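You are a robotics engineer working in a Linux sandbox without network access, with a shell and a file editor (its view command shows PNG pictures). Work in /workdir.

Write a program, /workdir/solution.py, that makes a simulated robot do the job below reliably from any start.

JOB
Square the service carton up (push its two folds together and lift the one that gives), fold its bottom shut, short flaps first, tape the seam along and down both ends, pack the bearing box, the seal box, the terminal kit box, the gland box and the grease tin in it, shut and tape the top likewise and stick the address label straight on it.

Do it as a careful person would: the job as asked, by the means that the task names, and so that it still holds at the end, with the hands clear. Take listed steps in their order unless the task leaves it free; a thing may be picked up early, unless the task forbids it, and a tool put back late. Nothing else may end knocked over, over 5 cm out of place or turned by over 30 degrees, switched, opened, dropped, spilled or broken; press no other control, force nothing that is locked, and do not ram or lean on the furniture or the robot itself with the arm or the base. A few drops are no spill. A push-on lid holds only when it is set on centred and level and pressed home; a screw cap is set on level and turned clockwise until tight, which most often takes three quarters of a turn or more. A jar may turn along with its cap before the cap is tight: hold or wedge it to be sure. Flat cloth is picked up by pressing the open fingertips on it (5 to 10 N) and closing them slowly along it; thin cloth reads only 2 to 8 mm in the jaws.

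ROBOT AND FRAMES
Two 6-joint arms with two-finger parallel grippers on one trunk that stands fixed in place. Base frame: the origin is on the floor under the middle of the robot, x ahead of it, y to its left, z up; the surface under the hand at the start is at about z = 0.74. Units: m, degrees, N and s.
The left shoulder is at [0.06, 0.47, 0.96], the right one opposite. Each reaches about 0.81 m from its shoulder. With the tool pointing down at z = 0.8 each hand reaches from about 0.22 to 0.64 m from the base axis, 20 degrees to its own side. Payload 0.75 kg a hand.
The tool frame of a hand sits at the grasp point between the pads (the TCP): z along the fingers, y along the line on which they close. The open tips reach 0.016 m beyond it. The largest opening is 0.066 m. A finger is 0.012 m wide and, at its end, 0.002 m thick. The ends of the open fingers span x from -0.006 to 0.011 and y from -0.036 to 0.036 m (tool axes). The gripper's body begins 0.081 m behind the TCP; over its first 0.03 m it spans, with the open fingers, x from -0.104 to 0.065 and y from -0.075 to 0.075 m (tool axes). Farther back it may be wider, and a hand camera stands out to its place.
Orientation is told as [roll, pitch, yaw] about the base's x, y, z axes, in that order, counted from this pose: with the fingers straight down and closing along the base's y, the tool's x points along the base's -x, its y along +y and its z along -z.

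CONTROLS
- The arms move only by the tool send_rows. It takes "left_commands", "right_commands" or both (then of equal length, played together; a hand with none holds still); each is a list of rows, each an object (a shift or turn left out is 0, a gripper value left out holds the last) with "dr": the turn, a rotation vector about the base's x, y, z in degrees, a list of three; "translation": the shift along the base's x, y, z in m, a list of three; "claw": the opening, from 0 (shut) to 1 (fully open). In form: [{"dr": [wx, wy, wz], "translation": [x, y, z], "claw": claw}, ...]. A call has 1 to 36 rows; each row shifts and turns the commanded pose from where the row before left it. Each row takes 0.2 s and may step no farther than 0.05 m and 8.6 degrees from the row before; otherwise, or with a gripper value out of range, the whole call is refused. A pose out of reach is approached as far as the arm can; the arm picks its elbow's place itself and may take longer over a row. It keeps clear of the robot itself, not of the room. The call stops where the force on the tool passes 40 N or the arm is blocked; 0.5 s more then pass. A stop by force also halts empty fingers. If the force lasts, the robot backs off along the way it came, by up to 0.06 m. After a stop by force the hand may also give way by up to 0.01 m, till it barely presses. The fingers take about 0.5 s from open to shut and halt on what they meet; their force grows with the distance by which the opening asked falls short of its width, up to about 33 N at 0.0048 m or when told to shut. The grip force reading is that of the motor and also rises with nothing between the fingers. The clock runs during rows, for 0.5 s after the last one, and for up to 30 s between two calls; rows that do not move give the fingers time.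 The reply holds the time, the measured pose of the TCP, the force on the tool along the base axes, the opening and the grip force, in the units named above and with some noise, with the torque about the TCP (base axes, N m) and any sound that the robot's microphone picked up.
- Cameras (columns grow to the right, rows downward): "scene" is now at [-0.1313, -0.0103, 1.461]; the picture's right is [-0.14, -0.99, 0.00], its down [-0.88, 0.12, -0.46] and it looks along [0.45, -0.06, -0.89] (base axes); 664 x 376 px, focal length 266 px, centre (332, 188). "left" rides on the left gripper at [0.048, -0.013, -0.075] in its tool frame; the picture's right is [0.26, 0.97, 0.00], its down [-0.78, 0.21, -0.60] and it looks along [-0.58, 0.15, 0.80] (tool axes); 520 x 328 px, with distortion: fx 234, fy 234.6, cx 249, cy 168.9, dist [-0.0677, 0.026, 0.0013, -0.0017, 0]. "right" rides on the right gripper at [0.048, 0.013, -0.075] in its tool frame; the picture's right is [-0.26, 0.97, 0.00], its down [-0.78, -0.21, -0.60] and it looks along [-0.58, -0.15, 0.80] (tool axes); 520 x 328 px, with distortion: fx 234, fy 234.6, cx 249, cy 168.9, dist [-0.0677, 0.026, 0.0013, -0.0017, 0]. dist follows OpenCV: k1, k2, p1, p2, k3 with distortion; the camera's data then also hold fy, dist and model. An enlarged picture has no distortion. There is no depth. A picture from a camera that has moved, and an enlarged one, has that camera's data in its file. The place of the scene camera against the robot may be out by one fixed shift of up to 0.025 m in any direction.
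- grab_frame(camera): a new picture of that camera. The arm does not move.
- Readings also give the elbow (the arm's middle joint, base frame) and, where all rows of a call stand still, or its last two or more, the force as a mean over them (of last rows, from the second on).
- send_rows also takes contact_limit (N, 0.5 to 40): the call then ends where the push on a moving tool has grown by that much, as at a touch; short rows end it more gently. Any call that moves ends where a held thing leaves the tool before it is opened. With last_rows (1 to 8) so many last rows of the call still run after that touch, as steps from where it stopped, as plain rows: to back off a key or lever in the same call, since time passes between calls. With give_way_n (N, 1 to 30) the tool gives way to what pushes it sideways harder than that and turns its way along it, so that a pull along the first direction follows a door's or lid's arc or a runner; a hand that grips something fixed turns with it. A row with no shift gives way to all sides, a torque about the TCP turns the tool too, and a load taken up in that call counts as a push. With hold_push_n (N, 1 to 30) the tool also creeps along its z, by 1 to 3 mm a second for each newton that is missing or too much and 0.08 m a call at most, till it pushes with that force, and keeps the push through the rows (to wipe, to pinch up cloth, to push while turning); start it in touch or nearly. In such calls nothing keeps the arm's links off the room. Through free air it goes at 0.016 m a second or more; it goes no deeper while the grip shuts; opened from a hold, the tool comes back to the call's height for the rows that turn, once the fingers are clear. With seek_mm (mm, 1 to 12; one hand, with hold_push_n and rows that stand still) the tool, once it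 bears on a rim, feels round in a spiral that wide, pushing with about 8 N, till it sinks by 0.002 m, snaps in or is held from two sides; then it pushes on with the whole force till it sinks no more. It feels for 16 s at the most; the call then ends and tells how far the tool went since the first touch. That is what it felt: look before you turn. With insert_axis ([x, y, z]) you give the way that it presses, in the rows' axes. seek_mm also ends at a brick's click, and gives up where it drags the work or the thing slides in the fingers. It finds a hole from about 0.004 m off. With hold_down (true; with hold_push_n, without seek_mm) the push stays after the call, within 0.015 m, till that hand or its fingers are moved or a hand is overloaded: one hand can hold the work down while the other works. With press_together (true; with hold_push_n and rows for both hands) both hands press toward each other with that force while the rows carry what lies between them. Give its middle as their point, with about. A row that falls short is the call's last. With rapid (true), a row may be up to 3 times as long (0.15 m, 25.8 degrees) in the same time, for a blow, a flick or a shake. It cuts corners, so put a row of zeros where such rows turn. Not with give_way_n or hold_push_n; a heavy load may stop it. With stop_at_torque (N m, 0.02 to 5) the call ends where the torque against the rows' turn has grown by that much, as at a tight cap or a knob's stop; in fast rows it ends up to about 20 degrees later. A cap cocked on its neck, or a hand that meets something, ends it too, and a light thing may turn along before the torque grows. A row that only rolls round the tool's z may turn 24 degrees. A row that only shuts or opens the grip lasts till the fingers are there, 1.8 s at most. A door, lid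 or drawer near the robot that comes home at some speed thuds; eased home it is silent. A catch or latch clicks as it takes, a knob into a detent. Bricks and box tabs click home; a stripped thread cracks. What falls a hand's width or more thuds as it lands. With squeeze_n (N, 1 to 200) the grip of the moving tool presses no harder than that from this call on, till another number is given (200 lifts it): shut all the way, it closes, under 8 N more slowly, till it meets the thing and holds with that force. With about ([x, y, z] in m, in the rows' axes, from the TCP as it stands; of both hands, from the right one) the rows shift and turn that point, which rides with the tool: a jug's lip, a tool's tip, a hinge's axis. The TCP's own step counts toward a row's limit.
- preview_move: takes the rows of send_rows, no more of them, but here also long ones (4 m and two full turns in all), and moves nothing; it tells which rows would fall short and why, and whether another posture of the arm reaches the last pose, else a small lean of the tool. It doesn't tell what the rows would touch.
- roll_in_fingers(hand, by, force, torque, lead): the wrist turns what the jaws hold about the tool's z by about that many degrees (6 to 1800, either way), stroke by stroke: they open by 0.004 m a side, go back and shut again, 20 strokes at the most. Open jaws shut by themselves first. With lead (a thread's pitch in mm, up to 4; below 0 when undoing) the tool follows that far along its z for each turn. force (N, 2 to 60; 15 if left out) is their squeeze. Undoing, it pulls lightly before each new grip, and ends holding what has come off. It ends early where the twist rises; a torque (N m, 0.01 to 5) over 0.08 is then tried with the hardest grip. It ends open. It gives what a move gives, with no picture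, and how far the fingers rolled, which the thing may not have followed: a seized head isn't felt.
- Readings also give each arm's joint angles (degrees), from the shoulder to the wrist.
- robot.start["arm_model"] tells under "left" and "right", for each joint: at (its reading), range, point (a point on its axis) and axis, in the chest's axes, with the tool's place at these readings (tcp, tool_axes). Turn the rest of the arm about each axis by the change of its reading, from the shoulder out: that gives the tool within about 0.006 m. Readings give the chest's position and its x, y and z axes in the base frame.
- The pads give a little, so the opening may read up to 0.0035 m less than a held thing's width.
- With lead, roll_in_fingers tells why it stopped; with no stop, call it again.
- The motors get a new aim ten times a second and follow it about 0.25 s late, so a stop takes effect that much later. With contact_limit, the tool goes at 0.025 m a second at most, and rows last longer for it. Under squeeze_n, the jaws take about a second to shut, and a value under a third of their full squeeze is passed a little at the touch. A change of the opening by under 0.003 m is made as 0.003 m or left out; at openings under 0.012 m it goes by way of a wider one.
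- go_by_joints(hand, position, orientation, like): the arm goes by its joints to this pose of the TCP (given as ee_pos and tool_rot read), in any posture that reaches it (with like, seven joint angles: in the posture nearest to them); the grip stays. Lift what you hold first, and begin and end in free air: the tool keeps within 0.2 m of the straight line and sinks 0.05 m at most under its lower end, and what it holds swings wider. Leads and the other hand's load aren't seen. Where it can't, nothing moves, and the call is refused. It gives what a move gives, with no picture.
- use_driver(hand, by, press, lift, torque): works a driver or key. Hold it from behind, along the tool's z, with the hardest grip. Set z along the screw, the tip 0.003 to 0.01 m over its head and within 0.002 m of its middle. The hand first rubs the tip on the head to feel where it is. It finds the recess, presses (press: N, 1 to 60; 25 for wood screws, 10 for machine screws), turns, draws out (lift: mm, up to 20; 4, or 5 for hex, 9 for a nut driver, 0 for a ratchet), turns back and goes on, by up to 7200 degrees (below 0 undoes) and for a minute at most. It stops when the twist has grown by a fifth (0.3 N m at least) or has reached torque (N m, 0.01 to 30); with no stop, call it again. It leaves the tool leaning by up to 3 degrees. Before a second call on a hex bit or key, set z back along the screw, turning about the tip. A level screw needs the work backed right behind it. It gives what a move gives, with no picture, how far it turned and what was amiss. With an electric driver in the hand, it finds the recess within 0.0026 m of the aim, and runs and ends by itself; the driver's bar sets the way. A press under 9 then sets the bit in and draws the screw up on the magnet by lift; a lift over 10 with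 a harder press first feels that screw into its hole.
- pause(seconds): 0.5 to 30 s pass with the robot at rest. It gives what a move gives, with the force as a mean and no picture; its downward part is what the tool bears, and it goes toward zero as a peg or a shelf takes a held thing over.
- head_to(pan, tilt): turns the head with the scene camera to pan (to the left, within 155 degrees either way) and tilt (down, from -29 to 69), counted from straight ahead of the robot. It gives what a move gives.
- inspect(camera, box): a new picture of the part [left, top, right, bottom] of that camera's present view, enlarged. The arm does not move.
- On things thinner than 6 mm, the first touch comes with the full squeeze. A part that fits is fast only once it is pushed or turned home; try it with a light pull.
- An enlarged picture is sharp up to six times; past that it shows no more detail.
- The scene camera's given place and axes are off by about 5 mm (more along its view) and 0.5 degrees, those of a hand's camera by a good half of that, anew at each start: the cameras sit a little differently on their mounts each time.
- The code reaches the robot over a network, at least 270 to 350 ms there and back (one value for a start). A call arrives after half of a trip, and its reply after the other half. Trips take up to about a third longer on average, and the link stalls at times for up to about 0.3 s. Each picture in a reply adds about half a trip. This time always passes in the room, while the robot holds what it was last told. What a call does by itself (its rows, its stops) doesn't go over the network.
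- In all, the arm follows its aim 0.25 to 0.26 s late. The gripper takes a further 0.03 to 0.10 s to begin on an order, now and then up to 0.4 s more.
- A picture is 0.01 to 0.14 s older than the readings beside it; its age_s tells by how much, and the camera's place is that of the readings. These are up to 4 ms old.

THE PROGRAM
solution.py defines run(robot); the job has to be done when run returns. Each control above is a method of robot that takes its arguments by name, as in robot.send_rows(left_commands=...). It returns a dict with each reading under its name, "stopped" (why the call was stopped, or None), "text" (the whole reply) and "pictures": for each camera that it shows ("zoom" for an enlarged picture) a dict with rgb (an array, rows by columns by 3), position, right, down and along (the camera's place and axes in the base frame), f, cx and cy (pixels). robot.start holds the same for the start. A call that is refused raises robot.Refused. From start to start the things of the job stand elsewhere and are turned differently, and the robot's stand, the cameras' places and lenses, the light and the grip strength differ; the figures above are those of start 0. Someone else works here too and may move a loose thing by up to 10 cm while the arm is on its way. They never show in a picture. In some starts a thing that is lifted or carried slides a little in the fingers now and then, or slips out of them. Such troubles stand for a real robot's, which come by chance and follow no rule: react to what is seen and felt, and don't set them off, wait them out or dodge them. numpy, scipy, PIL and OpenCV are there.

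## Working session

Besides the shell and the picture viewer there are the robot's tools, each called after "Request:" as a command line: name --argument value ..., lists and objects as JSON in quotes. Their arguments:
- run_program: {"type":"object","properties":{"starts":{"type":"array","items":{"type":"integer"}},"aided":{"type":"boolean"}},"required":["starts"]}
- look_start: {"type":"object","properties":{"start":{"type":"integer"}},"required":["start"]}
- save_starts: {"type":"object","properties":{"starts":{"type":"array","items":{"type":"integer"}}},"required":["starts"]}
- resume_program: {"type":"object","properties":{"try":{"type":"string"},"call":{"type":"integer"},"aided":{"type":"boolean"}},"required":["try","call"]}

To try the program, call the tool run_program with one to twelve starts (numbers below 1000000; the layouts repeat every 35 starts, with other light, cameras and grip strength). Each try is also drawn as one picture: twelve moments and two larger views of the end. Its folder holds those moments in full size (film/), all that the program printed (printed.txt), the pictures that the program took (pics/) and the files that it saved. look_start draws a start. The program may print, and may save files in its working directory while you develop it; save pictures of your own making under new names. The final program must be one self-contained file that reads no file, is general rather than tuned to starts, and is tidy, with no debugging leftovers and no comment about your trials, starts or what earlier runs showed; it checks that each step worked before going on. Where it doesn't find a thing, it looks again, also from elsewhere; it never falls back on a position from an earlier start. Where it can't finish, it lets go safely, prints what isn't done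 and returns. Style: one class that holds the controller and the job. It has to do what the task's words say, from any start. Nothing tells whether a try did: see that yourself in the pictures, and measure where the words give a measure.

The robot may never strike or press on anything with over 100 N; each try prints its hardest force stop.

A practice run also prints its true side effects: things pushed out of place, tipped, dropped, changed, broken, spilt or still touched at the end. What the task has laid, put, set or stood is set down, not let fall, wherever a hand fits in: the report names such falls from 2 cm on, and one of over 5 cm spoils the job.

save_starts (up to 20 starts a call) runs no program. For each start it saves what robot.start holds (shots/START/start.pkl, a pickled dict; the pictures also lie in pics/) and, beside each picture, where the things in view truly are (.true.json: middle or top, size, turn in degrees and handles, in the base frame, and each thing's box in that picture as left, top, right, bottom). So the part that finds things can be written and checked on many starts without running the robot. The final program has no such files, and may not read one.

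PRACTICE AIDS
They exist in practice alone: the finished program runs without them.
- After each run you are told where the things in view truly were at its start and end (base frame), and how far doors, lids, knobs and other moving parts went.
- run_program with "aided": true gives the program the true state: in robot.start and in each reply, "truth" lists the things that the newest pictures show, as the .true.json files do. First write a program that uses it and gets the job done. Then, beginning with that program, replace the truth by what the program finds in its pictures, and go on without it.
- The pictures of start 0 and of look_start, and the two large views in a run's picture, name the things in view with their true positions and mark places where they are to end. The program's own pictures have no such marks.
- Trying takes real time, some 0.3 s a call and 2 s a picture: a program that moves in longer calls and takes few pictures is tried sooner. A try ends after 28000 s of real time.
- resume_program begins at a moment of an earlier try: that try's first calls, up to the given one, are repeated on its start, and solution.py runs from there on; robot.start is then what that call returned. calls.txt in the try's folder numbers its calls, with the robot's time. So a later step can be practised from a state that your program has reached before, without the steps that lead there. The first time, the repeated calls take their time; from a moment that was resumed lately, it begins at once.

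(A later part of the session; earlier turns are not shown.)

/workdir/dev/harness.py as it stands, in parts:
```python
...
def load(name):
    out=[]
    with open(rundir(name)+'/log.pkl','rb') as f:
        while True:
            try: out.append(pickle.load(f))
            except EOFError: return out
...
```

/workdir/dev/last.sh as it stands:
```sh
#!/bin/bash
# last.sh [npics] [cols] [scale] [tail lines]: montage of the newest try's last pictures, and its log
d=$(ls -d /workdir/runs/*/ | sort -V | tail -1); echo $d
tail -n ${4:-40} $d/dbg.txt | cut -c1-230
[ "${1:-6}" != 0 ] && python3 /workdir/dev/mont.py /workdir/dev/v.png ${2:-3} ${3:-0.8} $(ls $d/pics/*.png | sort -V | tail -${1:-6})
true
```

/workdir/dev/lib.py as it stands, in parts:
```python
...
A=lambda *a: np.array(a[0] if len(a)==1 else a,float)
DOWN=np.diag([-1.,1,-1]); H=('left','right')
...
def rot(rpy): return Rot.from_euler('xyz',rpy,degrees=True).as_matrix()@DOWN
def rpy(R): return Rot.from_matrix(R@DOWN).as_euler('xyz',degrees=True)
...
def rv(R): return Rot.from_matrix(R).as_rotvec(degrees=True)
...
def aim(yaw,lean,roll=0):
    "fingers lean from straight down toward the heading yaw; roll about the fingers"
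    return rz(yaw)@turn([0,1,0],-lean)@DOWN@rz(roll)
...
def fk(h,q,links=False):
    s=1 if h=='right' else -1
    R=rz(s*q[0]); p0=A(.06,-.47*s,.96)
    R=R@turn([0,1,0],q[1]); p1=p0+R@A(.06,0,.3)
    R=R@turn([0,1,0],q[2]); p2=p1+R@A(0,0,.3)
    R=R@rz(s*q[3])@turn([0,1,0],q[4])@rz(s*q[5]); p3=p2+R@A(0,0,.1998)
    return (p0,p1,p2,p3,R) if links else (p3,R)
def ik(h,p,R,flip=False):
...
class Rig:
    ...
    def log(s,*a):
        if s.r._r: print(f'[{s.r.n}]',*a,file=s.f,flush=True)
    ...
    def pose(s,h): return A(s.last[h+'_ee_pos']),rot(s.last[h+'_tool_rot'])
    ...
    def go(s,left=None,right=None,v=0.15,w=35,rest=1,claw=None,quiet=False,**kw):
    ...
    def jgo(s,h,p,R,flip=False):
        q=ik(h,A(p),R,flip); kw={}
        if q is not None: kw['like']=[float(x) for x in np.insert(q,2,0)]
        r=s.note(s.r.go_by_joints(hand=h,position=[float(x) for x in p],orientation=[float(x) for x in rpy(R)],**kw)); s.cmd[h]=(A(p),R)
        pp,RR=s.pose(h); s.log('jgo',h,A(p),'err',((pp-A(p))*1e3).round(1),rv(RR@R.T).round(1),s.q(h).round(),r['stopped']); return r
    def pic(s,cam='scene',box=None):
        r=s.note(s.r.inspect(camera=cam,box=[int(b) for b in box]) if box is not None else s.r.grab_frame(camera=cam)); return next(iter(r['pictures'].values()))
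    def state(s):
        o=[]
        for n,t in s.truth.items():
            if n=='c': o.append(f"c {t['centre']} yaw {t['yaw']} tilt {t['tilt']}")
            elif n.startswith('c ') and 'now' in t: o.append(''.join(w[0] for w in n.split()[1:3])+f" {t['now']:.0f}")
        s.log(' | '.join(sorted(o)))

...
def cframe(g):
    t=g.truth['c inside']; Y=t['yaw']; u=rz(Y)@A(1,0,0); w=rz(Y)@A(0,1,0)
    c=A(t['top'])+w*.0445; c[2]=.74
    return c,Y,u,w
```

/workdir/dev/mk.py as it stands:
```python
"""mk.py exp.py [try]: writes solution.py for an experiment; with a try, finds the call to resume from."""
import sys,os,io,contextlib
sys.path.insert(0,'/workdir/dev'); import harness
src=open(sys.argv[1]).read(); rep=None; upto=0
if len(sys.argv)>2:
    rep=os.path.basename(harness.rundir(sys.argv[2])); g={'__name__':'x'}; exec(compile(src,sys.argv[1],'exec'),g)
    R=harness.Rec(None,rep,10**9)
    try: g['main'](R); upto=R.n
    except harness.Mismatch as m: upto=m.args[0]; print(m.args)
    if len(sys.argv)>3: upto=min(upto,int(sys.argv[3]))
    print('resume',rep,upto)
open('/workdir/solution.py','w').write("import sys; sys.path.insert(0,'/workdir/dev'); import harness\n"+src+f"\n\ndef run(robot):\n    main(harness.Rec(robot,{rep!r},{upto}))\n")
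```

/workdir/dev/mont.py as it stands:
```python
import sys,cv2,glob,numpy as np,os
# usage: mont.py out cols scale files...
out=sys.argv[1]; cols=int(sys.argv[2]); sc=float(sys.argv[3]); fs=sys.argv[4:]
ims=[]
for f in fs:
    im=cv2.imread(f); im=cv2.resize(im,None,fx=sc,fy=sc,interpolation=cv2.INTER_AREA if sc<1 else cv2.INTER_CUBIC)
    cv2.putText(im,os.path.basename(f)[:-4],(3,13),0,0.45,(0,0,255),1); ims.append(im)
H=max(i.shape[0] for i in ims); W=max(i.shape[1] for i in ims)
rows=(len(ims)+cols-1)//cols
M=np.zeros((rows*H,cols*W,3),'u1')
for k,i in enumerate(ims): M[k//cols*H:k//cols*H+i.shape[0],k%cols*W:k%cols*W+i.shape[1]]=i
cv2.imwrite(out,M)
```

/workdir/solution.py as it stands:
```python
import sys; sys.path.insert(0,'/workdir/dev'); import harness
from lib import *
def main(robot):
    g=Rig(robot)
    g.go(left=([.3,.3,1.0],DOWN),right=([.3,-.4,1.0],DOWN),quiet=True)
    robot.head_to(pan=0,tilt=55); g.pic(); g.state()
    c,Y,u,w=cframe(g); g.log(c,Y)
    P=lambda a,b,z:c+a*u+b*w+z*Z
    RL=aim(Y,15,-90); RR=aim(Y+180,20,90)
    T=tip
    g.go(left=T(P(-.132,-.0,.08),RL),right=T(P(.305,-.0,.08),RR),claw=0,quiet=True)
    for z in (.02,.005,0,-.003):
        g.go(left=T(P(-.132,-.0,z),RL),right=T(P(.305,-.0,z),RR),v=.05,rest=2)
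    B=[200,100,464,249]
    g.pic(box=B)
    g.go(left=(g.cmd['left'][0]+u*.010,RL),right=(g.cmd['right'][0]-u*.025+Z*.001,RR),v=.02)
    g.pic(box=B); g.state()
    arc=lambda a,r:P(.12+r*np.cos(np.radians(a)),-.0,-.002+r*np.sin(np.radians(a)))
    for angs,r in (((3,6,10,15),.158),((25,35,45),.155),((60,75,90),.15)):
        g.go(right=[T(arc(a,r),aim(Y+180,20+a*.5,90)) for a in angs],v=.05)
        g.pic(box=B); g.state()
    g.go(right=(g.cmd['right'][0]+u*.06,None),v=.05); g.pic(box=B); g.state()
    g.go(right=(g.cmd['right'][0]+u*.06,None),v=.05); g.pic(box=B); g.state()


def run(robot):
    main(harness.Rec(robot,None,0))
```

View /workdir/dev/v.png

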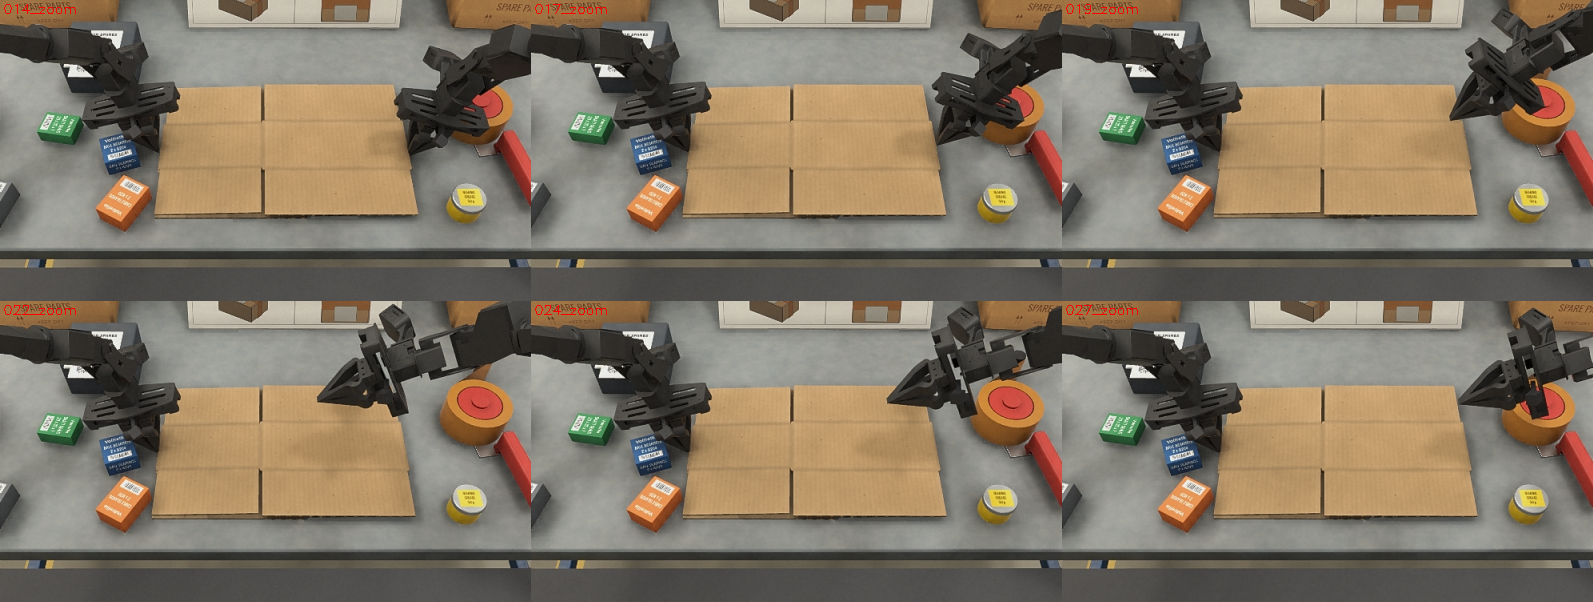

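```bash
cd /workdir; cat >> dev/lib.py <<'EOF'
def touch(g,h,d=-Z,step=.004,most=.04,keep=.002):
    "step along d until the tool stops following"
    p=g.pose(h)[0]; stalls=0
    for i in range(int(most/step)):
        g.go(**{h:(g.cmd[h][0]+d*step,None)},v=.03,quiet=True); n=g.pose(h)[0]; m=(n-p)@d; p=n
        if m<step*.35:
            g.log('touch',h,p,'err',((p-g.cmd[h][0])*1e3).round(1),g.last[h+'_ft_force'],i); return p
def at(p,R,off): return (A(p)-R@A(off),R)
EOF
cat > dev/e2.py <<'EOF'
from lib import *
def main(robot):
    g=Rig(robot)
    g.go(left=([.3,.3,1.0],DOWN),right=([.3,-.4,1.0],DOWN),quiet=True)
    robot.head_to(pan=0,tilt=55); g.pic(); g.state()
    c,Y,u,w=cframe(g); g.log(c,Y)
    P=lambda a,b,z:c+a*u+b*w+z*Z
    RL=aim(Y,15,-90); RR=aim(Y+180,35,90)
    g.log(RR)
    T=tip; F=lambda p,R:at(p,R,[0,-.034,.016])
    g.go(left=T(P(-.132,-.0,.08),RL),right=F(P(.305,-.02,.08),RR),claw={'left':0},quiet=True)
    for z in (.02,.005):
        g.go(left=T(P(-.132,-.0,z),RL),right=F(P(.305,-.02,z),RR),v=.05,rest=2)
    touch(g,'left'); touch(g,'right')
    B=[200,100,464,249]
    g.pic(box=B)
    g.go(left=(g.cmd['left'][0]+u*.015,RL),right=(g.cmd['right'][0]-u*.035+Z*.001,RR),v=.02)
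    g.pic(box=B); g.state(); g.pic('right')
    arc=lambda a,r:P(.12+r*np.cos(np.radians(a)),-.02,-.002+r*np.sin(np.radians(a)))
    for angs,r in (((3,6,10,15),.148),((25,35,45),.145),((60,75,90),.14)):
        g.go(right=[F(arc(a,r),aim(Y+180,35+a*.3,90)) for a in angs],v=.05)
        g.pic(box=B); g.state()
    g.go(right=(g.cmd['right'][0]+u*.06,None),v=.05); g.pic(box=B); g.state()
    g.go(right=(g.cmd['right'][0]+u*.06,None),v=.05); g.pic(box=B); g.state()
EOF
python3 dev/mk.py dev/e2.py
```

```text
(no output)
```

Request:
run_program --starts '[21]' --aided true

```text
start 21: the program ran to its end; ended at 43 s after 27 calls; force stops 1, the hardest at 40 N; side effects: sp carton right is still touched; picture: runs/011_start21/film.png
truly, at the start (base frame, m): service carton middle [0.44, 0.035, 0.742], turned -90.0 degrees; bearing box middle [0.418, 0.226, 0.757], turned -71.0 degrees; service carton inside top [0.395, 0.035, 0.828], turned -90.0 degrees; seal box middle [0.474, 0.336, 0.752], turned 170.0 degrees; terminal kit box middle [0.316, 0.41, 0.758], turned 76.0 degrees; gland box middle [0.322, 0.205, 0.756], turned 61.0 degrees; grease tin middle [0.32, -0.32, 0.758], turned -90.0 degrees; address label middle [0.59, 0.28, 0.815], turned -90.0 degrees; service carton front bottom flap middle [0.346, 0.035, 0.742], turned to 0.0 degrees (shut 90.0, open 0.0); service carton left bottom flap middle [0.35, 0.07, 0.749], turned to 0.0 degrees (shut 90.0, open 0.0); service carton back bottom flap middle [0.346, -0.135, 0.752], turned to 0.0 degrees (shut 90.0, open 0.0); service carton left wall middle [0.44, 0.07, 0.749], turned to 2.0 degrees (shut 90.0, open 0.0); service carton back wall middle [0.44, -0.135, 0.752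], turned to 178.0 degrees (shut 90.0, open 0.0); label feeder middle [0.616, 0.28, 0.777], turned -90.0 degrees; service carton left top flap middle [0.53, 0.07, 0.749], turned to 0.0 degrees (shut 90.0, open 0.0); service carton front top flap middle [0.534, 0.035, 0.742], turned to 0.0 degrees (shut 90.0, open 0.0)
truly, at the end (base frame, m): service carton middle [0.44, 0.026, 0.783], turned -89.0 degrees; bearing box middle [0.475, 0.236, 0.757], turned -81.0 degrees; service carton inside top [0.395, 0.055, 0.864], turned -89.0 degrees; seal box middle [0.474, 0.336, 0.752], turned 170.0 degrees; terminal kit box middle [0.316, 0.41, 0.758], turned 76.0 degrees; gland box middle [0.321, 0.211, 0.756], turned 66.0 degrees; grease tin middle [0.32, -0.32, 0.758], turned -90.0 degrees; address label middle [0.59, 0.28, 0.815], turned -90.0 degrees; service carton right wall middle [0.444, -0.166, 0.856], turned to 2.0 degrees (shut 90.0, open 0.0); service carton right bottom flap middle [0.354, -0.168, 0.856], turned to -0.0 degrees (shut 90.0, open 0.0); service carton back wall middle [0.443, -0.13, 0.85], turned to 178.0 degrees (shut 90.0, open 0.0); service carton back bottom flap middle [0.35, -0.132, 0.85], turned to 0.0 degrees (shut 90.0, open 0.0); service carton left wall middle [0.44, 0.061, 0.777], turned to 2.0 degrees (shut 90.0, open 0.0); service carton left top flap middle [0.53, 0.063, 0.777], turned to 0.0 degrees (shut 90.0, open 0.0); service carton left bottom flap middle [0.35, 0.059, 0.777], turned to 0.0 degrees (shut 90.0, open 0.0); service carton back top flap middle [0.537, -0.129, 0.85], turned to 0.0 degrees (shut 90.0, open 0.0)
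truly, parts that move: service carton front bottom flap turns from 90 (shut) to 0 (open) degrees: 0 at the start, 0 to 0 on the way, 0 at the end; service carton left bottom flap turns from 90 (shut) to 0 (open) degrees: 0 at the start, 0 to 0 on the way, 0 at the end; service carton back bottom flap turns from 90 (shut) to 0 (open) degrees: 0 at the start, 0 to 0 on the way, 0 at the end; service carton left wall turns from 90 (shut) to 0 (open) degrees: 2 at the start, 2 to 2 on the way, 2 at the end; service carton back wall turns from 90 (shut) to 0 (open) degrees: 178 at the start, 178 to 178 on the way, 178 at the end; service carton left top flap turns from 90 (shut) to 0 (open) degrees: 0 at the start, 0 to 0 on the way, 0 at the end; service carton front top flap turns from 90 (shut) to 0 (open) degrees: 0 at the start, 0 to 0 on the way, 0 at the end; service carton back top flap turns from 90 (shut) to 0 (open) degrees: 0 at the start, 0 to 0 on the way, 0 at the end
```

```bash
cd /workdir; dev/last.sh 8 3 0.8
```

```text
/workdir/runs/011_start21/
[3] bb 0 | bw 178 | c [0.44, 0.035, 0.742] yaw -90.0 tilt 0 | fb 0 | ft 0 | lb 0 | lt 0 | lw 2
[3] [0.4395 0.035  0.74  ] -90.0
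[3] [[-1.     -0.      0.    ]
 [ 0.      0.8192  0.5736]
 [-0.      0.5736 -0.8192]]
[5] l cmd [0.4395 0.1711 0.7755] err [-1.8  1.3  4.3] [-0.1 -0.3  0.3] F [0.7, 0.0, 3.1] q [33 36 95 19 42 20] op 0.0
[5] r cmd [ 0.4195 -0.2513  0.7926] err [-2.5 -0.6  8.2] [ 1.1 -0.2 -0.1] F [2.7, -0.3, 4.5] q [ 16  27 116  58  42 -30] op 0.0659
[6] l cmd [0.4395 0.1711 0.7605] err [-2.3  1.8  3.4] [-0.1 -0.3  0.3] F [1.5, -2.3, 3.4] q [33 38 96 20 40 19] op 0.0
[6] r cmd [ 0.4195 -0.2513  0.7776] err [-2.8 -0.6  8.1] [ 1.1 -0.1 -0.2] F [1.4, -0.4, 3.2] q [ 16  29 116  60  41 -33] op 0.0659
[10] touch left [0.4371 0.1702 0.7541] err [-2.4 -0.9  9.6] [-4.9, 3.1, 12.9] 3
[13] touch right [ 0.4162 -0.2528  0.7769] err [-3.3 -1.5 11.3] [-4.2, -2.8, 15.0] 2
[15] STOPPED stopped in row 7 (right hand): the force on the tool passed its limit at 40 N (the reading
[15] l cmd [0.4395 0.1561 0.7445] err [-2.  13.9  9.6] [-0.1  0.3  0.9] F [-2.6, 1.1, 4.7] q [33 39 95 20 40 19] op 0.0
[15] r cmd [ 0.4195 -0.2163  0.7666] err [  0.4 -34.7  10.5] [ 1.4  2.  -4.3] F [1.6, 1.0, 1.6] q [ 16  31 116  62  40 -31] op 0.0658
[16] bb 0 | bt 0 | bw 178 | c [0.44, 0.035, 0.742] yaw -90.0 tilt 0 | fb 0 | ft 0 | lb 0 | lt 0 | lw 2
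[18] r cmd [ 0.4195 -0.2119  0.8103] err [ 1.9 -8.7 -7.9] [-0.9  0.5 -0.6] F [8.2, 0.5, -6.6] q [ 19  29 113  61  42 -29] op 0.0659
[19] bb 0 | bt 0 | bw 178 | c [0.443, 0.048, 0.749] yaw -90.0 tilt 4 | fb 0 | ft 0 | lb 0 | lt 0 | lw 2 | rb -0 | rt -0 | rw 2
[20] r cmd [ 0.4195 -0.177   0.8766] err [ -1.3  -5.8 -12.8] [-1.3  1.  -0.6] F [0.0, -1.5, -6.1] q [ 21  23 112  67  48 -26] op 0.0659
[21] bb 0 | bt 0 | bw 178 | c [0.442, 0.051, 0.773] yaw -90.0 tilt 15 | fb 0 | ft 0 | lb 0 | lt 0 | lw 2 | rb -0 | rt -0 | rw 2
[22] r cmd [ 0.4195 -0.0832  0.9155] err [ 30.9 -37.    0.9] [-1.2 -1.6 -4.2] F [-8.8, -25.1, 10.2] q [ 25  26 104  83  50 -31] op 0.0659
[23] bb 0 | bt 0 | bw 178 | c [0.452, 0.065, 0.79] yaw -87.0 tilt 24 | fb 0 | ft 0 | lb 0 | lt 0 | lw 2 | rb -0 | rt -0 | rw 2
[24] r cmd [ 0.4195 -0.1432  0.9155] err [ 2.8 -0.1 -8.1] [-0.7  0.5 -0.4] F [8.8, 4.9, -7.0] q [ 23  24 110  82  55 -35] op 0.0659
[25] bb 0 | bt 0 | bw 178 | c [0.444, 0.056, 0.785] yaw -90.0 tilt 21 | fb 0 | ft 0 | lb 0 | lt 0 | lw 2 | rb -0 | rt -0 | rw 2
[26] r cmd [ 0.4195 -0.2032  0.9155] err [ 3.3  0.7 -5.3] [-0.4  0.5 -0.3] F [8.5, 3.5, -6.3] q [ 14  21 114  78  61 -38] op 0.0659
[27] bb 0 | bt 0 | bw 178 | c [0.44, 0.026, 0.783] yaw -89.0 tilt 20 | fb 0 | ft 0 | lb 0 | lt 0 | lw 2 | rb -0 | rt -0 | rw 2
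```

View /workdir/dev/v.png

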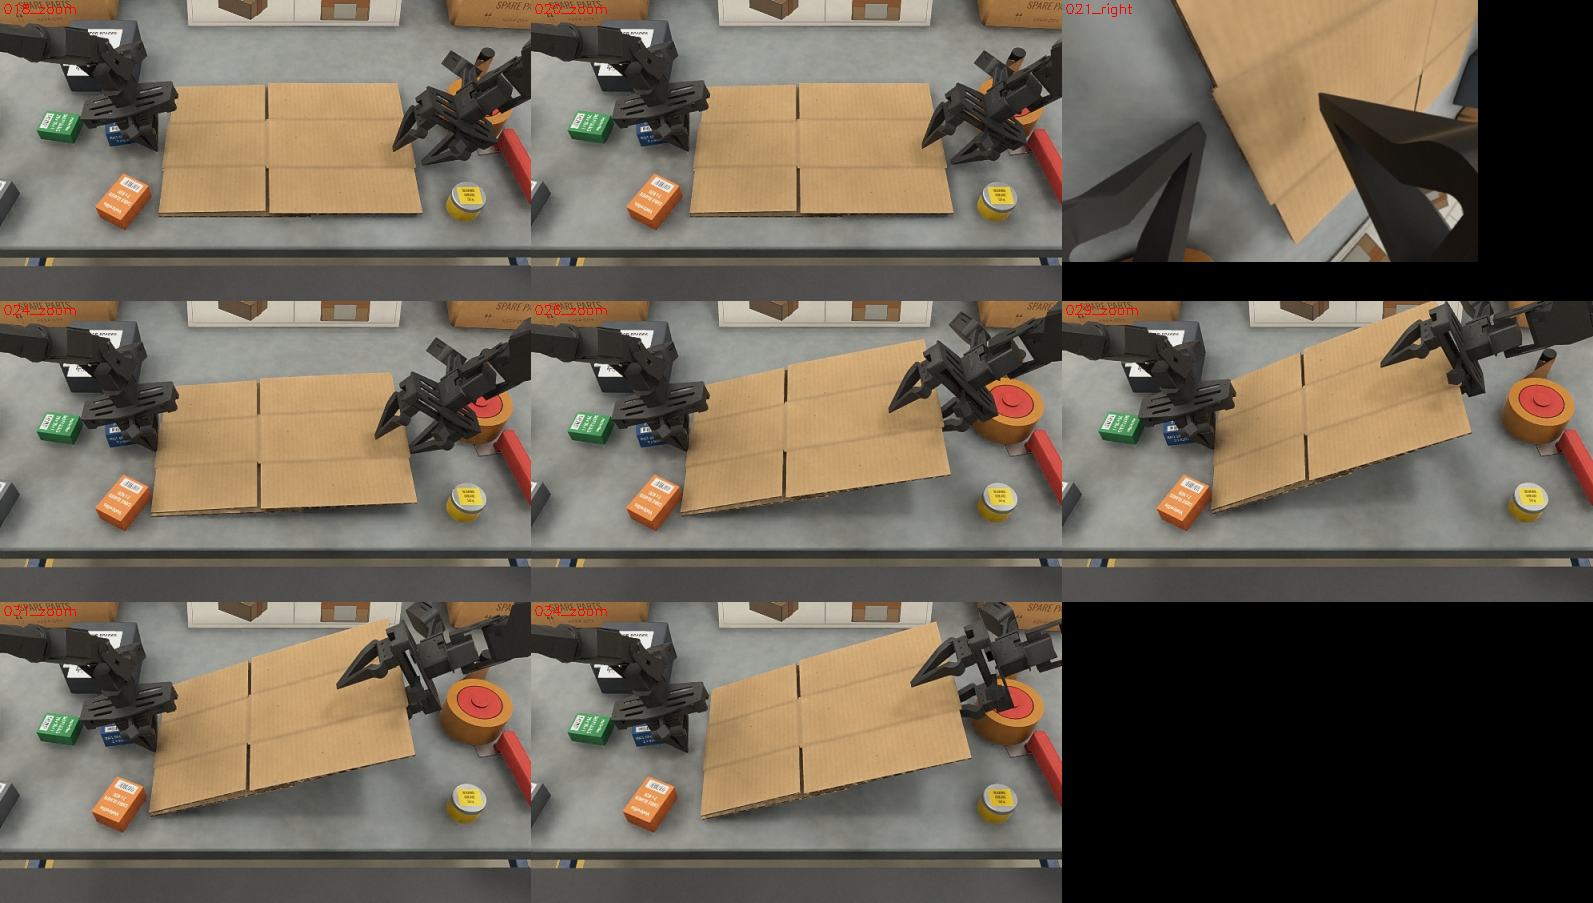

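```bash
cd /workdir; cat >> dev/lib.py <<'EOF'
def jac(h,q):
    p,R=fk(h,q); J=np.zeros((6,6))
    for i in range(6):
        d=np.array(q,float); d[i]+=1e-3; p2,R2=fk(h,d); J[:3,i]=(p2-p)/np.radians(1e-3); J[3:,i]=rv(R2@R.T)/1e-3
    return J
EOF
python3 - <<'EOF'
import sys; sys.path.insert(0,'/workdir/dev')
from lib import *; import harness
D=[]
for run in (5,6,8,9,10,11):
    try: L=harness.load(run)
    except Exception as e: continue
    r=L[0][2]; cmd={h:(A(r[h+'_ee_pos']),rot(r[h+'_tool_rot'])) for h in H}; ok=True
    for name,kw,r in L[1:]:
        if name=='go_by_joints': cmd[kw['hand']]=(A(kw['position']),rot(kw['orientation']))
        elif name=='send_rows':
            for h in H:
                p,R=cmd[h]
                for row in kw.get(h+'_commands',[]):
                    p=p+A(row.get('translation',[0,0,0])); R=Rot.from_rotvec(row.get('dr',[0,0,0]),degrees=True).as_matrix()@R
                cmd[h]=(p,R)
            if r['stopped']: break
        else: continue
        for h in H:
            q=A(r[h+'_joint angles'])[[0,1,3,4,5,6]]; qm=ik(h,A(r[h+'_ee_pos']),rot(r[h+'_tool_rot'])); qc=ik(h,*cmd[h])
            if qc is None or abs(qc-q).max()>20 or abs(q[4])<15: continue
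            tau=jac(h,q).T@np.r_[r[h+'_ft_force'],r[h+'_moment']]
            D.append(np.r_[np.radians(qm-qc),tau,q,h=='left'])
D=np.array(D); print(len(D))
for j in range(6):
    x,y=D[:,j],D[:,6+j]; k=np.polyfit(x,y,1); print(j,k,'res',np.std(y-np.polyval(k,x)).round(3),'range dq',np.degrees([x.min(),x.max()]).round(1),'tau',np.percentile(y,[0,20,50,80,100]).round(2))
for d in D[::4]: print(np.degrees(d[:6]).round(2),d[6:12].round(2),d[-1])
EOF
```

```text
74
0 [41.7591  0.2186] res 0.551 range dq [-0.9  0.9] tau [-1.52 -0.32  0.05  0.37  2.  ]
1 [119.4928   0.4613] res 1.439 range dq [-4.   1.8] tau [-11.99  -2.05  -1.23  -0.     1.86]
2 [74.2907 -1.5985] res 1.409 range dq [-0.9  2.1] tau [-3.55 -1.58 -0.77  1.1   3.95]
3 [ 9.0253 -0.0264] res 0.231 range dq [-0.9  2.2] tau [-0.61 -0.13  0.06  0.18  0.74]
4 [-16.8883   0.3868] res 1.061 range dq [-0.8  1.4] tau [-2.16 -0.19  0.4   1.34  3.05]
5 [ 0.2979 -0.0314] res 0.062 range dq [-1.7  1.1] tau [-0.2  -0.08 -0.05  0.03  0.09]
[-0.76  0.34 -0.82  0.4   0.32 -0.69] [ 0.3  -0.17 -2.34  0.19 -1.5  -0.01] 1.0
[-0.73  0.25 -0.66  0.45  0.38 -0.76] [ 0.12  0.04 -1.42  0.12 -0.98  0.06] 1.0
[-0.2   0.07 -0.04 -0.38  0.2   0.17] [-0.31 -1.38 -1.53  0.17 -0.16 -0.08] 1.0
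[ 0.22 -1.02  0.91 -0.86 -0.03  1.07] [ 0.01 -0.74  0.16 -0.12  0.49 -0.07] 1.0
[ 0.19 -1.03  0.87 -0.68 -0.15  0.8 ] [-0.09 -1.   -0.62 -0.08  0.08 -0.07] 1.0
[ 0.26 -0.97  1.18 -0.63 -0.52  0.73] [ 0.28 -1.05  0.13 -0.    0.51 -0.05] 1.0
[ 0.23 -1.13  1.25 -0.49 -0.46  0.52] [ 0.15 -2.87 -0.68  0.01  0.51 -0.09] 1.0
[-0.14  0.16 -0.36 -0.13  0.53 -0.21] [-0.13 -0.14 -2.88  0.01 -1.48 -0.  ] 1.0
[ 0.02 -0.96  0.89  0.08 -0.33  0.09] [ 0.2  -1.66 -1.16  0.08  0.01 -0.07] 1.0
[ 0.   -1.06  1.23  0.18 -0.58  0.03] [-0.02 -1.84 -1.01 -0.05  0.1  -0.11] 1.0
[-0.67 -1.14  1.85  0.22 -0.79 -0.21] [-0.68 -0.41  3.06 -0.41  1.8   0.04] 1.0
[-0.61 -1.01  1.63  0.19 -0.69 -0.21] [-0.34 -1.39  1.8  -0.15  1.34  0.06] 1.0
[-0.61 -0.99  1.59  0.18 -0.68 -0.2 ] [-1.12 -1.51  1.01 -0.23  0.76  0.09] 1.0
[-0.31  0.24 -0.39 -0.02  0.66 -0.5 ] [-0.08 -0.14 -2.88 -0.19 -1.48 -0.05] 1.0
[ 0.04 -1.02  0.95 -0.08 -0.33  0.33] [-0.1  -1.29 -0.72  0.01  0.12 -0.04] 1.0
[-0.01 -1.03  1.09  0.02 -0.37  0.3 ] [-0.1  -1.14 -0.81 -0.09  0.01 -0.11] 1.0
[ 0.14 -1.44  1.27  0.26 -0.48 -0.07] [ 0.25 -2.64 -0.84 -0.01  0.44 -0.11] 1.0
[ 0.23 -1.76  1.26  0.21 -0.32  0.1 ] [ 0.68 -5.1  -0.74  0.19  1.05 -0.04] 1.0
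[ 0.22 -1.74  1.24  0.22 -0.31  0.09] [ 0.03 -4.73 -0.89  0.07  0.9  -0.06] 1.0
```

```bash
cd /workdir; cat > dev/fitk.py <<'EOF'
import sys; sys.path.insert(0,'/workdir/dev')
from lib import *; import harness
D=[]
for run in sys.argv[1:]:
    L=harness.load(run)
    r=L[0][2]; cmd={h:(A(r[h+'_ee_pos']),rot(r[h+'_tool_rot'])) for h in H}
    cmd0=dict(cmd)
    for name,kw,r in L[1:]:
        if isinstance(r,str): continue
        if name=='go_by_joints': cmd[kw['hand']]=(A(kw['position']),rot(kw['orientation']))
        elif name=='send_rows':
            for h in H:
                p,R=cmd[h]
                for row in kw.get(h+'_commands',[]):
                    p=p+A(row.get('translation',[0,0,0])); R=Rot.from_rotvec(row.get('dr',[0,0,0]),degrees=True).as_matrix()@R
                cmd[h]=(p,R)
            if r['stopped'] or 'out of reach' in r['text']: break
        else: continue
        for h in H:
            if h+'_commands' not in kw and kw.get('hand')!=h: continue
            q=A(r[h+'_joint angles'])[[0,1,3,4,5,6]]; qc=ik(h,*cmd[h])
            if qc is None or abs(qc-q).max()>20 or abs(q[4])<15: continue
            D.append((run,h,q,np.radians(q-qc),A(r[h+'_ft_force']),A(r[h+'_moment']),jac(h,q)))
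print(len(D))
for mode in ('full','pos','damp'):
    X=[];Y=[]
    for run,h,q,dq,F,M,J in D:
        if mode=='full': G=np.linalg.inv(J.T)[:3]
        elif mode=='pos': G=np.linalg.pinv(J[:3].T)
        else: G=(np.linalg.inv(J@J.T+0.0025*np.eye(6))@J)[:3]
        X.append(np.c_[G*dq,G[:,1:3]]); Y.append(F)
    X=np.vstack(X);Y=np.concatenate(Y); k=np.linalg.lstsq(X,Y,rcond=None)[0]; print(mode,k.round(1),np.std(Y-X@k),np.std(Y))
if 0:
  for run,h,q,dq,F,M,J in D: print(run,h[0],np.degrees(dq).round(1),(J.T@np.r_[F,M]).round(1),F,M)
EOF
python3 dev/fitk.py 8 9 10 11; sed -i 's/^if 0:/if 1:/' dev/fitk.py; python3 dev/fitk.py 9 | tail -14;python3 dev/fitk.py 10 | tail -14
```

```text
50
full [ 28.4 157.   60.4 -40.9 -35.8  -9.1   1.3  -1.5] 2.8420254018841256 6.272536293681811
pos [ 5.9800e+01  1.8580e+02  1.5040e+02  1.5800e+02  2.3400e+01 -6.7803e+11  1.8000e+00 -2.9000e+00] 2.5091735211413564 6.272536293681811
damp [ 31.1 165.2  63.7 -41.4 -36.  -11.6   1.4  -1.6] 2.844400070105138 6.272536293681811
pos [ 5.7700e+01  1.6930e+02  5.2940e+02  7.8200e+01  3.0960e+02 -8.7235e+11  1.0000e+00 -9.0000e+00] 2.1044792724585712 10.322247264052868
damp [ 64.7 228.9 355.3  47.8  30.6 -19.2   1.9  -7.1] 2.534552130920089 10.322247264052868
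9 l [ 0.2 -1.   0.8 -0.6 -0.2  0.8] [-0.1 -1.  -0.6 -0.1  0.1 -0.1] [0.5 0.1 2.7] [ 0.2   0.14 -0.1 ]
9 r [-0.3 -1.3  1.1  1.1  0.  -1.2] [-0.1 -0.7 -0.1 -0.1  0.1 -0. ] [-0.7 -0.9  2.2] [-0.08 -0.02  0.04]
9 l [ 0.2 -1.2  1.  -0.5 -0.3  0.7] [ 0.3 -2.  -1.6  0.1 -0.2 -0.1] [ 1.1 -1.8  4.2] [ 0.19  0.17 -0.1 ]
9 r [-0.  -1.8  0.6  1.5  0.6 -1.4] [ 0.2 -4.  -2.   0.3  0.3 -0. ] [-0.3  0.1 11.2] [-0.06  0.19  0.09]
9 l [ 0.2 -0.9  1.1 -0.6 -0.4  0.7] [ 0.3 -1.1  0.1 -0.   0.5 -0. ] [-1.6  1.   3.7] [ 0.15  0.17 -0.09]
9 r [ 0.4 -2.6  0.6  1.9  0.6 -1.3] [ 1.1 -6.9 -1.6  0.4  1.4 -0.1] [-6.4 -0.9 21.1] [-0.15  0.08  0.15]
9 l [ 0.2 -0.9  1.1 -0.6 -0.4  0.6] [-0.  -1.3 -0.1  0.   0.4 -0. ] [-1.   1.2  4.2] [ 0.14  0.18 -0.05]
9 r [ 0.6 -3.   0.5  1.8  0.9 -1.3] [ 1.6 -8.4 -1.8  0.5  1.8 -0.2] [-8.5 -0.5 25.9] [-0.24  0.03  0.17]
9 l [ 0.2 -1.1  1.1 -0.5 -0.3  0.6] [ 0.2 -2.9 -0.7  0.   0.5 -0.1] [-1.5  1.5  8.1] [ 0.19  0.23 -0.15]
9 r [ 0.8 -3.4  0.6  2.   0.8 -1.6] [ 2.  -9.9 -2.7  0.7  1.7 -0.1] [-8.4  0.6 29.3] [-0.26  0.01  0.13]
9 l [ 0.2 -1.7  1.1 -0.7  0.3  0.8] [-0.1 -5.8  1.5 -0.2  2.2 -0.1] [-9.9 10.5 19.7] [ 0.04  0.   -0.07]
9 r [ 1.  -4.   0.5  2.1  0.7 -1.6] [  2.  -12.   -3.5   0.7   1.7  -0.2] [-9.2  0.  34.8] [-0.35 -0.06  0.18]
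10 r [-0.6 -1.3  0.7  1.1  0.9 -0.7] [-0.  -1.2 -0.9  0.1  0.1 -0. ] [1.1 0.2 3.1] [-0.05  0.28  0.12]
10 l [ 0.  -0.9  0.9  0.1 -0.4 -0.1] [ 0.2 -1.8 -1.3  0.1 -0.1 -0.1] [ 1.3 -1.2  3.7] [ 0.17  0.24 -0.15]
10 r [-0.6 -1.4  0.9  1.2  1.  -0.9] [ 0.4 -1.4 -0.6  0.2  0.4 -0.1] [-0.1  0.5  4. ] [0.01 0.29 0.18]
10 l [ 0.  -0.9  1.1  0.1 -0.5 -0. ] [-0.  -1.8 -1.  -0.   0.1 -0.1] [ 0.8 -0.1  4.2] [ 0.21  0.24 -0.18]
10 r [-0.6 -1.5  1.   1.   1.  -0.9] [-0.  -1.6 -0.6  0.   0.4 -0.1] [-0.2 -0.6  4.6] [0.01 0.27 0.18]
10 l [ 0.  -0.9  1.1  0.1 -0.5  0.1] [-0.  -1.9 -1.3  0.1 -0.1 -0.1] [ 1.5 -0.7  3.9] [ 0.14  0.25 -0.14]
10 r [-0.6 -1.6  1.   1.   0.9 -0.9] [-0.2 -1.3 -0.6  0.   0.2 -0.1] [ 0.4 -0.7  3.5] [0.   0.25 0.15]
10 l [-0.7 -1.   1.7  0.2 -0.7 -0.3] [-0.7 -0.4  3.1 -0.4  1.8  0. ] [-8.2  8.1  5.4] [-0.04 -0.14  0.08]
10 r [-0.9 -1.2  1.4  1.4  0.8 -1.3] [ 0.2 -0.5  2.  -0.2  1.4  0. ] [-6.2 -3.1  4.7] [0.06 0.18 0.04]
10 r [-0.2  0.2  0.9  0.7  0.2 -0.9] [-0.5  1.1 -2.4  0.2 -2.  -0.1] [ 8.6  3.8 -6.9] [-0.11 -0.27 -0.02]
10 r [-0.5  0.1  1.2  0.8  0.4 -0.5] [-0.5  1.8  0.6 -0.5 -0.9 -0.1] [ 1.6  0.  -4.7] [-0.26 -0.21 -0.12]
10 r [-0.1 -1.3  2.   1.2 -0.1 -0.5] [ 1.2 -0.9  1.2 -0.6  0.9 -0.1] [-6.5 -2.8  2.8] [-0.27 -0.12 -0.11]
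10 r [-0.   0.   0.9  1.   0.1  0.4] [-1.3  1.9 -1.4  0.6 -2.   0.1] [ 8.3  4.  -5.4] [-0.16 -0.05 -0.27]
10 r [-0.2  0.2  1.1  1.2  0.1 -0. ] [-1.5  1.7 -1.4  0.7 -2.1  0.1] [ 8.3  2.3 -5.7] [-0.15 -0.07 -0.32]
```

```bash
cd /workdir
cat >> dev/lib.py <<'EOF'
def servo(g,left=None,right=None,n=3,tol=.0007,free=None,v=.05,gain=.8):
    "correct the command until the reading is at the pose; free: direction not corrected"
    T={h:x for h,x in (('left',left),('right',right)) if x is not None}
    for i in range(n):
        C={}; worst=0
        for h,(p,R) in T.items():
            pp,RR=g.pose(h); e=p-pp; a=rv(R@RR.T)
            if free is not None: e=e-free*(e@free)
            worst=max(worst,np.linalg.norm(e)); C[h]=(g.cmd[h][0]+gain*e,Rot.from_rotvec(gain*a,degrees=True).as_matrix()@g.cmd[h][1])
        if worst<tol: break
        g.go(**C,v=v,quiet=True)
def show(g,*hs):
    for h in hs or H:
        p,R=g.pose(h); g.log(h[0],p,rpy(R).round(1),'err',((p-g.cmd[h][0])*1e3).round(1),rv(R@g.cmd[h][1].T).round(1),'F',g.last[h+'_ft_force'],'q',g.q(h).round().astype(int),g.last[h+'_opening'])
EOF
cat > dev/e2.py <<'EOF'
from lib import *
def main(robot):
    g=Rig(robot)
    g.jgo('left',A(.3,.3,1.0),DOWN); g.jgo('right',A(.3,-.4,1.0),DOWN)
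    robot.head_to(pan=0,tilt=55); g.pic(); g.state()
    c,Y,u,w=cframe(g); g.log(c,Y)
    P=lambda a,b,z:c+a*u+b*w+z*Z
    RL=aim(Y,25,-90); RR=aim(Y+180,15,90)
    T=tip
    g.go(left=T(P(-.132,-.0,.08),RL),right=T(P(.305,0,.08),RR),claw=0,quiet=True)
    for z in (.02,.005):
        g.go(left=T(P(-.132,-.0,z),RL),right=T(P(.305,0,z),RR),v=.05,rest=2,quiet=True)
    pl=touch(g,'left'); pr=touch(g,'right')
    B=[200,100,464,249]
    L=T(P(-.132,0,0),RL)[0]; L[2]=pl[2]+.001; Rr=T(P(.305,0,0),RR)[0]; Rr[2]=pr[2]+.002
    servo(g,(L,RL),(Rr,RR),n=5); show(g)
    for k in range(9):
        g.go(left=(g.cmd['left'][0]+u*.005,None),right=(g.cmd['right'][0]-u*.006,None),v=.03,quiet=True)
        servo(g,(L,RL),(Rr+Z*(.004 if k>3 else 0),RR),n=2,free=u); show(g)
        if k>1: g.pic(box=B); g.state()
        if g.truth['c left wall']['now']>6: break
    g.pic('left'); g.pic('right')
EOF
python3 dev/mk.py dev/e2.py
```

```text
(no output)
```

Request:
run_program --starts '[21]' --aided true

```text
start 21: the program ran to its end; ended at 63 s after 50 calls; force stops 0; side effects: sp carton left is still touched; sp carton back is still touched; picture: runs/012_start21/film.png
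truly, at the start (base frame, m): service carton middle [0.44, 0.035, 0.742], turned -90.0 degrees; bearing box middle [0.418, 0.226, 0.757], turned -71.0 degrees; service carton inside top [0.395, 0.035, 0.828], turned -90.0 degrees; seal box middle [0.474, 0.336, 0.752], turned 170.0 degrees; terminal kit box middle [0.316, 0.41, 0.758], turned 76.0 degrees; gland box middle [0.322, 0.205, 0.756], turned 61.0 degrees; grease tin middle [0.32, -0.32, 0.758], turned -90.0 degrees; address label middle [0.59, 0.28, 0.815], turned -90.0 degrees; service carton front bottom flap middle [0.346, 0.035, 0.742], turned to 0.0 degrees (shut 90.0, open 0.0); service carton left bottom flap middle [0.35, 0.07, 0.749], turned to 0.0 degrees (shut 90.0, open 0.0); service carton back bottom flap middle [0.346, -0.135, 0.752], turned to 0.0 degrees (shut 90.0, open 0.0); service carton left wall middle [0.44, 0.07, 0.749], turned to 2.0 degrees (shut 90.0, open 0.0); service carton back wall middle [0.44, -0.135, 0.752], turned to 178.0 degrees (shut 90.0, open 0.0); label feeder middle [0.616, 0.28, 0.777], turned -90.0 degrees; service carton left top flap middle [0.53, 0.07, 0.749], turned to 0.0 degrees (shut 90.0, open 0.0); service carton front top flap middle [0.534, 0.035, 0.742], turned to 0.0 degrees (shut 90.0, open 0.0)
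truly, at the end (base frame, m): service carton middle [0.442, 0.04, 0.743], turned -90.0 degrees; bearing box middle [0.418, 0.227, 0.757], turned -70.0 degrees; service carton inside top [0.397, 0.041, 0.83], turned -90.0 degrees; seal box middle [0.474, 0.336, 0.752], turned 170.0 degrees; terminal kit box middle [0.316, 0.41, 0.758], turned 76.0 degrees; gland box middle [0.322, 0.205, 0.756], turned 61.0 degrees; grease tin middle [0.32, -0.32, 0.758], turned -90.0 degrees; address label middle [0.59, 0.28, 0.815], turned -90.0 degrees; service carton left wall middle [0.442, 0.075, 0.749], turned to 2.0 degrees (shut 90.0, open 0.0); service carton right wall middle [0.442, -0.165, 0.749], turned to 2.0 degrees (shut 90.0, open 0.0); service carton left top flap middle [0.532, 0.075, 0.749], turned to 0.0 degrees (shut 90.0, open 0.0); service carton back wall middle [0.442, -0.13, 0.755], turned to 178.0 degrees (shut 90.0, open 0.0); service carton right bottom flap middle [0.352, -0.165, 0.749], turned to -0.0 degrees (shut 90.0, open 0.0); service carton left bottom flap middle [0.352, 0.075, 0.749], turned to 0.0 degrees (shut 90.0, open 0.0); red tape gun middle [0.464, -0.386, 0.769], turned 10.0 degrees; service carton front top flap middle [0.536, 0.04, 0.743], turned to 0.0 degrees (shut 90.0, open 0.0)
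truly, parts that move: service carton front bottom flap turns from 90 (shut) to 0 (open) degrees: 0 at the start, 0 to 0 on the way, 0 at the end; service carton left bottom flap turns from 90 (shut) to 0 (open) degrees: 0 at the start, 0 to 0 on the way, 0 at the end; service carton back bottom flap turns from 90 (shut) to 0 (open) degrees: 0 at the start, 0 to 0 on the way, 0 at the end; service carton left wall turns from 90 (shut) to 0 (open) degrees: 2 at the start, 2 to 2 on the way, 2 at the end; service carton back wall turns from 90 (shut) to 0 (open) degrees: 178 at the start, 178 to 178 on the way, 178 at the end; service carton left top flap turns from 90 (shut) to 0 (open) degrees: 0 at the start, 0 to 0 on the way, 0 at the end; service carton front top flap turns from 90 (shut) to 0 (open) degrees: 0 at the start, 0 to 0 on the way, 0 at the end; service carton back top flap turns from 90 (shut) to 0 (open) degrees: 0 at the start, 0 to 0 on the way, 0 at the end
```

```bash
cd /workdir; dev/last.sh 6 3 0.8
```

```text
/workdir/runs/012_start21/
[1] jgo left [0.3 0.3 1. ] err [ 0.6  1.  -5.4] [ 0.9  1.1 -0.1] [ 35. -10. 114.  -0.  78.  35.] None
[2] jgo right [ 0.3 -0.4  1. ] err [-0.1  0.2 -4.2] [-0.2  1.1  0.2] [ 16. -18. 122.   0.  78.  16.] None
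[4] bb 0 | bw 178 | c [0.44, 0.035, 0.742] yaw -90.0 tilt 0 | fb 0 | ft 0 | lb 0 | lt 0 | lw 2
[4] [0.4395 0.035  0.74  ] -90.0
[8] touch left [0.4373 0.1739 0.7568] err [-2.2  0.1  1.3] [-3.3, 1.3, 11.0] 0
[9] touch right [ 0.4352 -0.2748  0.7574] err [-4.3 -0.7  0.9] [-3.0, -1.6, 13.7] 0
[14] l [0.4391 0.1743 0.7561] [-24.9   0.2   0. ] err [-5.8 -1.7 -6.6] [ 0.3  1.  -0.2] F [0.3, -2.1, 1.4] q [29 38 99 39 36 -1] 0.0
[14] r [ 0.4433 -0.2755  0.7577] [14.9 -0.4 -0.6] err [-4.1 -3.  -6.1] [-0.5  1.  -0.2] F [-4.5, -1.2, 0.7] q [ 21  33 107  23  37   3] 0.0
[17] l [0.4398 0.1742 0.7559] [-24.8   0.1   0.2] err [-5.6  3.2 -9.5] [0.5 1.2 0.1] F [1.4, -1.6, 0.0] q [29 38 99 38 36 -1] 0.0
[17] r [ 0.4389 -0.2693  0.7584] [15.   0.4 -0.2] err [-5.8 -2.8 -8. ] [-0.4  1.2 -0.2] F [-5.2, -1.3, -1.1] q [ 21  33 106  24  38   3] 0.0
[20] l [0.4404 0.1685 0.7588] [-25.1  -0.2   0. ] err [-5.8  2.5 -7.6] [ 0.7  0.9 -0. ] F [-0.7, 0.3, 0.7] q [30 38 99 38 36  0] 0.0
[20] r [ 0.4397 -0.2628  0.7598] [14.9  0.1 -0.1] err [-4.8 -2.3 -5.5] [-0.3  1.  -0.1] F [-4.3, -2.1, 3.8] q [ 22  33 106  23  38   5] 0.0
[23] l [0.4406 0.1648 0.7585] [-24.9  -0.1   0.2] err [-3.8  3.8 -4.1] [0.5 0.6 0.4] F [-7.4, 3.6, 5.3] q [30 38 98 38 36  1] 0.0
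[23] r [ 0.4406 -0.258   0.7598] [14.8 -0.2  0.1] err [-4.  -3.5 -5.4] [-0.8  0.8 -0.2] F [-8.2, -3.3, 3.0] q [ 23  33 105  23  38   5] 0.0
[24] bb 0 | bt 0 | bw 178 | c [0.44, 0.039, 0.742] yaw -90.0 tilt 0 | fb 0 | ft 0 | lb 0 | lt 0 | lw 2 | rb -0
[27] l [0.443  0.1641 0.7586] [-25.2  -0.3   0. ] err [ 3.9  8.1 -2.7] [0.4 0.2 0.8] F [5.4, 1.6, 5.3] q [30 39 98 38 36  0] 0.0
[27] r [ 0.442  -0.2581  0.7598] [15.1 -0.1 -0.1] err [ 1.3 -9.6 -4.7] [-0.7  0.6 -0.7] F [2.4, -3.2, 2.4] q [ 23  34 105  23  38   5] 0.0
[28] bb 0 | bt 0 | bw 178 | c [0.442, 0.039, 0.742] yaw -90.0 tilt 0 | fb 0 | ft 0 | lb 0 | lt 0 | lw 2 | rb -0
[31] l [0.4431 0.1639 0.7582] [-25.1  -0.2   0.4] err [ 9.7 12.9 -2.1] [0.1 0.2 1.9] F [7.5, 2.0, 7.7] q [30 39 98 38 36  1] 0.0
[31] r [ 0.4419 -0.2581  0.7598] [14.9 -0.1 -0.3] err [  5.3 -15.6 -10.6] [-0.8  0.8 -1.9] F [8.1, -4.3, -1.9] q [ 23  33 105  23  38   6] 0.0
[32] bb 0 | bt 0 | bw 178 | c [0.442, 0.039, 0.742] yaw -90.0 tilt 0 | fb 0 | ft 0 | lb 0 | lt 0 | lw 2 | rb -0
[35] l [0.4428 0.1637 0.7582] [-25.   -0.3   0.2] err [15.  17.7 -1.5] [ 0.4 -0.4  2.3] F [2.6, 6.4, 7.9] q [30 39 98 38 36  1] 0.0
[35] r [ 0.4391 -0.2583  0.7598] [14.7  0.4 -0.3] err [  5.  -21.8 -16.4] [-1.3  1.4 -2.7] F [9.0, -4.6, -6.7] q [ 23  33 105  22  38   6] 0.0
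[36] bb 0 | bt 0 | bw 178 | c [0.441, 0.039, 0.742] yaw -90.0 tilt 0 | fb 0 | ft 0 | lb 0 | lt 0 | lw 2 | rb -0
[39] l [0.4425 0.1639 0.758 ] [-25.2  -0.3   0.3] err [19.6 22.9 -1.1] [ 0.2 -0.5  3.3] F [9.0, 6.1, 10.8] q [30 39 98 38 36  0] 0.0
[39] r [ 0.4393 -0.2578  0.7609] [15.1  0.3  0.1] err [  1.8 -27.3 -20.4] [-1.7  2.5 -2.6] F [9.4, -5.9, -6.7] q [ 23  33 105  23  38   5] 0.0
[40] bb 0 | bt 0 | bw 178 | c [0.441, 0.039, 0.742] yaw -90.0 tilt 0 | fb 0 | ft 0 | lb 0 | lt 0 | lw 2 | rb -0
[43] l [0.442  0.1635 0.7582] [-25.   -0.3  -0.3] err [23.8 27.5 -0.2] [ 0.4 -0.6  3.5] F [4.5, 9.8, 11.2] q [30 39 98 38 36  0] 0.0
[43] r [ 0.4421 -0.2577  0.764 ] [14.9 -0.1 -0.1] err [  6.1 -33.2 -19.3] [-2.   2.5 -3.5] F [8.9, -8.6, -7.4] q [ 23  33 105  22  38   6] 0.0
[44] bb 0 | bt 0 | bw 178 | c [0.442, 0.04, 0.743] yaw -90.0 tilt 1 | fb 0 | ft 0 | lb 0 | lt 0 | lw 2 | rb -0
[47] l [0.442  0.1634 0.7581] [-25.    0.    0.3] err [27.9 32.4  0.2] [ 0.4 -0.1  4.5] F [8.5, 11.5, 13.8] q [30 39 98 38 36  1] 0.0
[47] r [ 0.4424 -0.2575  0.7649] [14.9 -0.3 -0.1] err [ 10.8 -39.  -16.4] [-2.2  1.9 -3.8] F [4.3, -12.8, -2.9] q [ 23  33 105  22  38   6] 0.0
[48] bb 0 | bt 0 | bw 178 | c [0.442, 0.04, 0.743] yaw -90.0 tilt 1 | fb 0 | ft 0 | lb 0 | lt 0 | lw 2 | rb -0
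```

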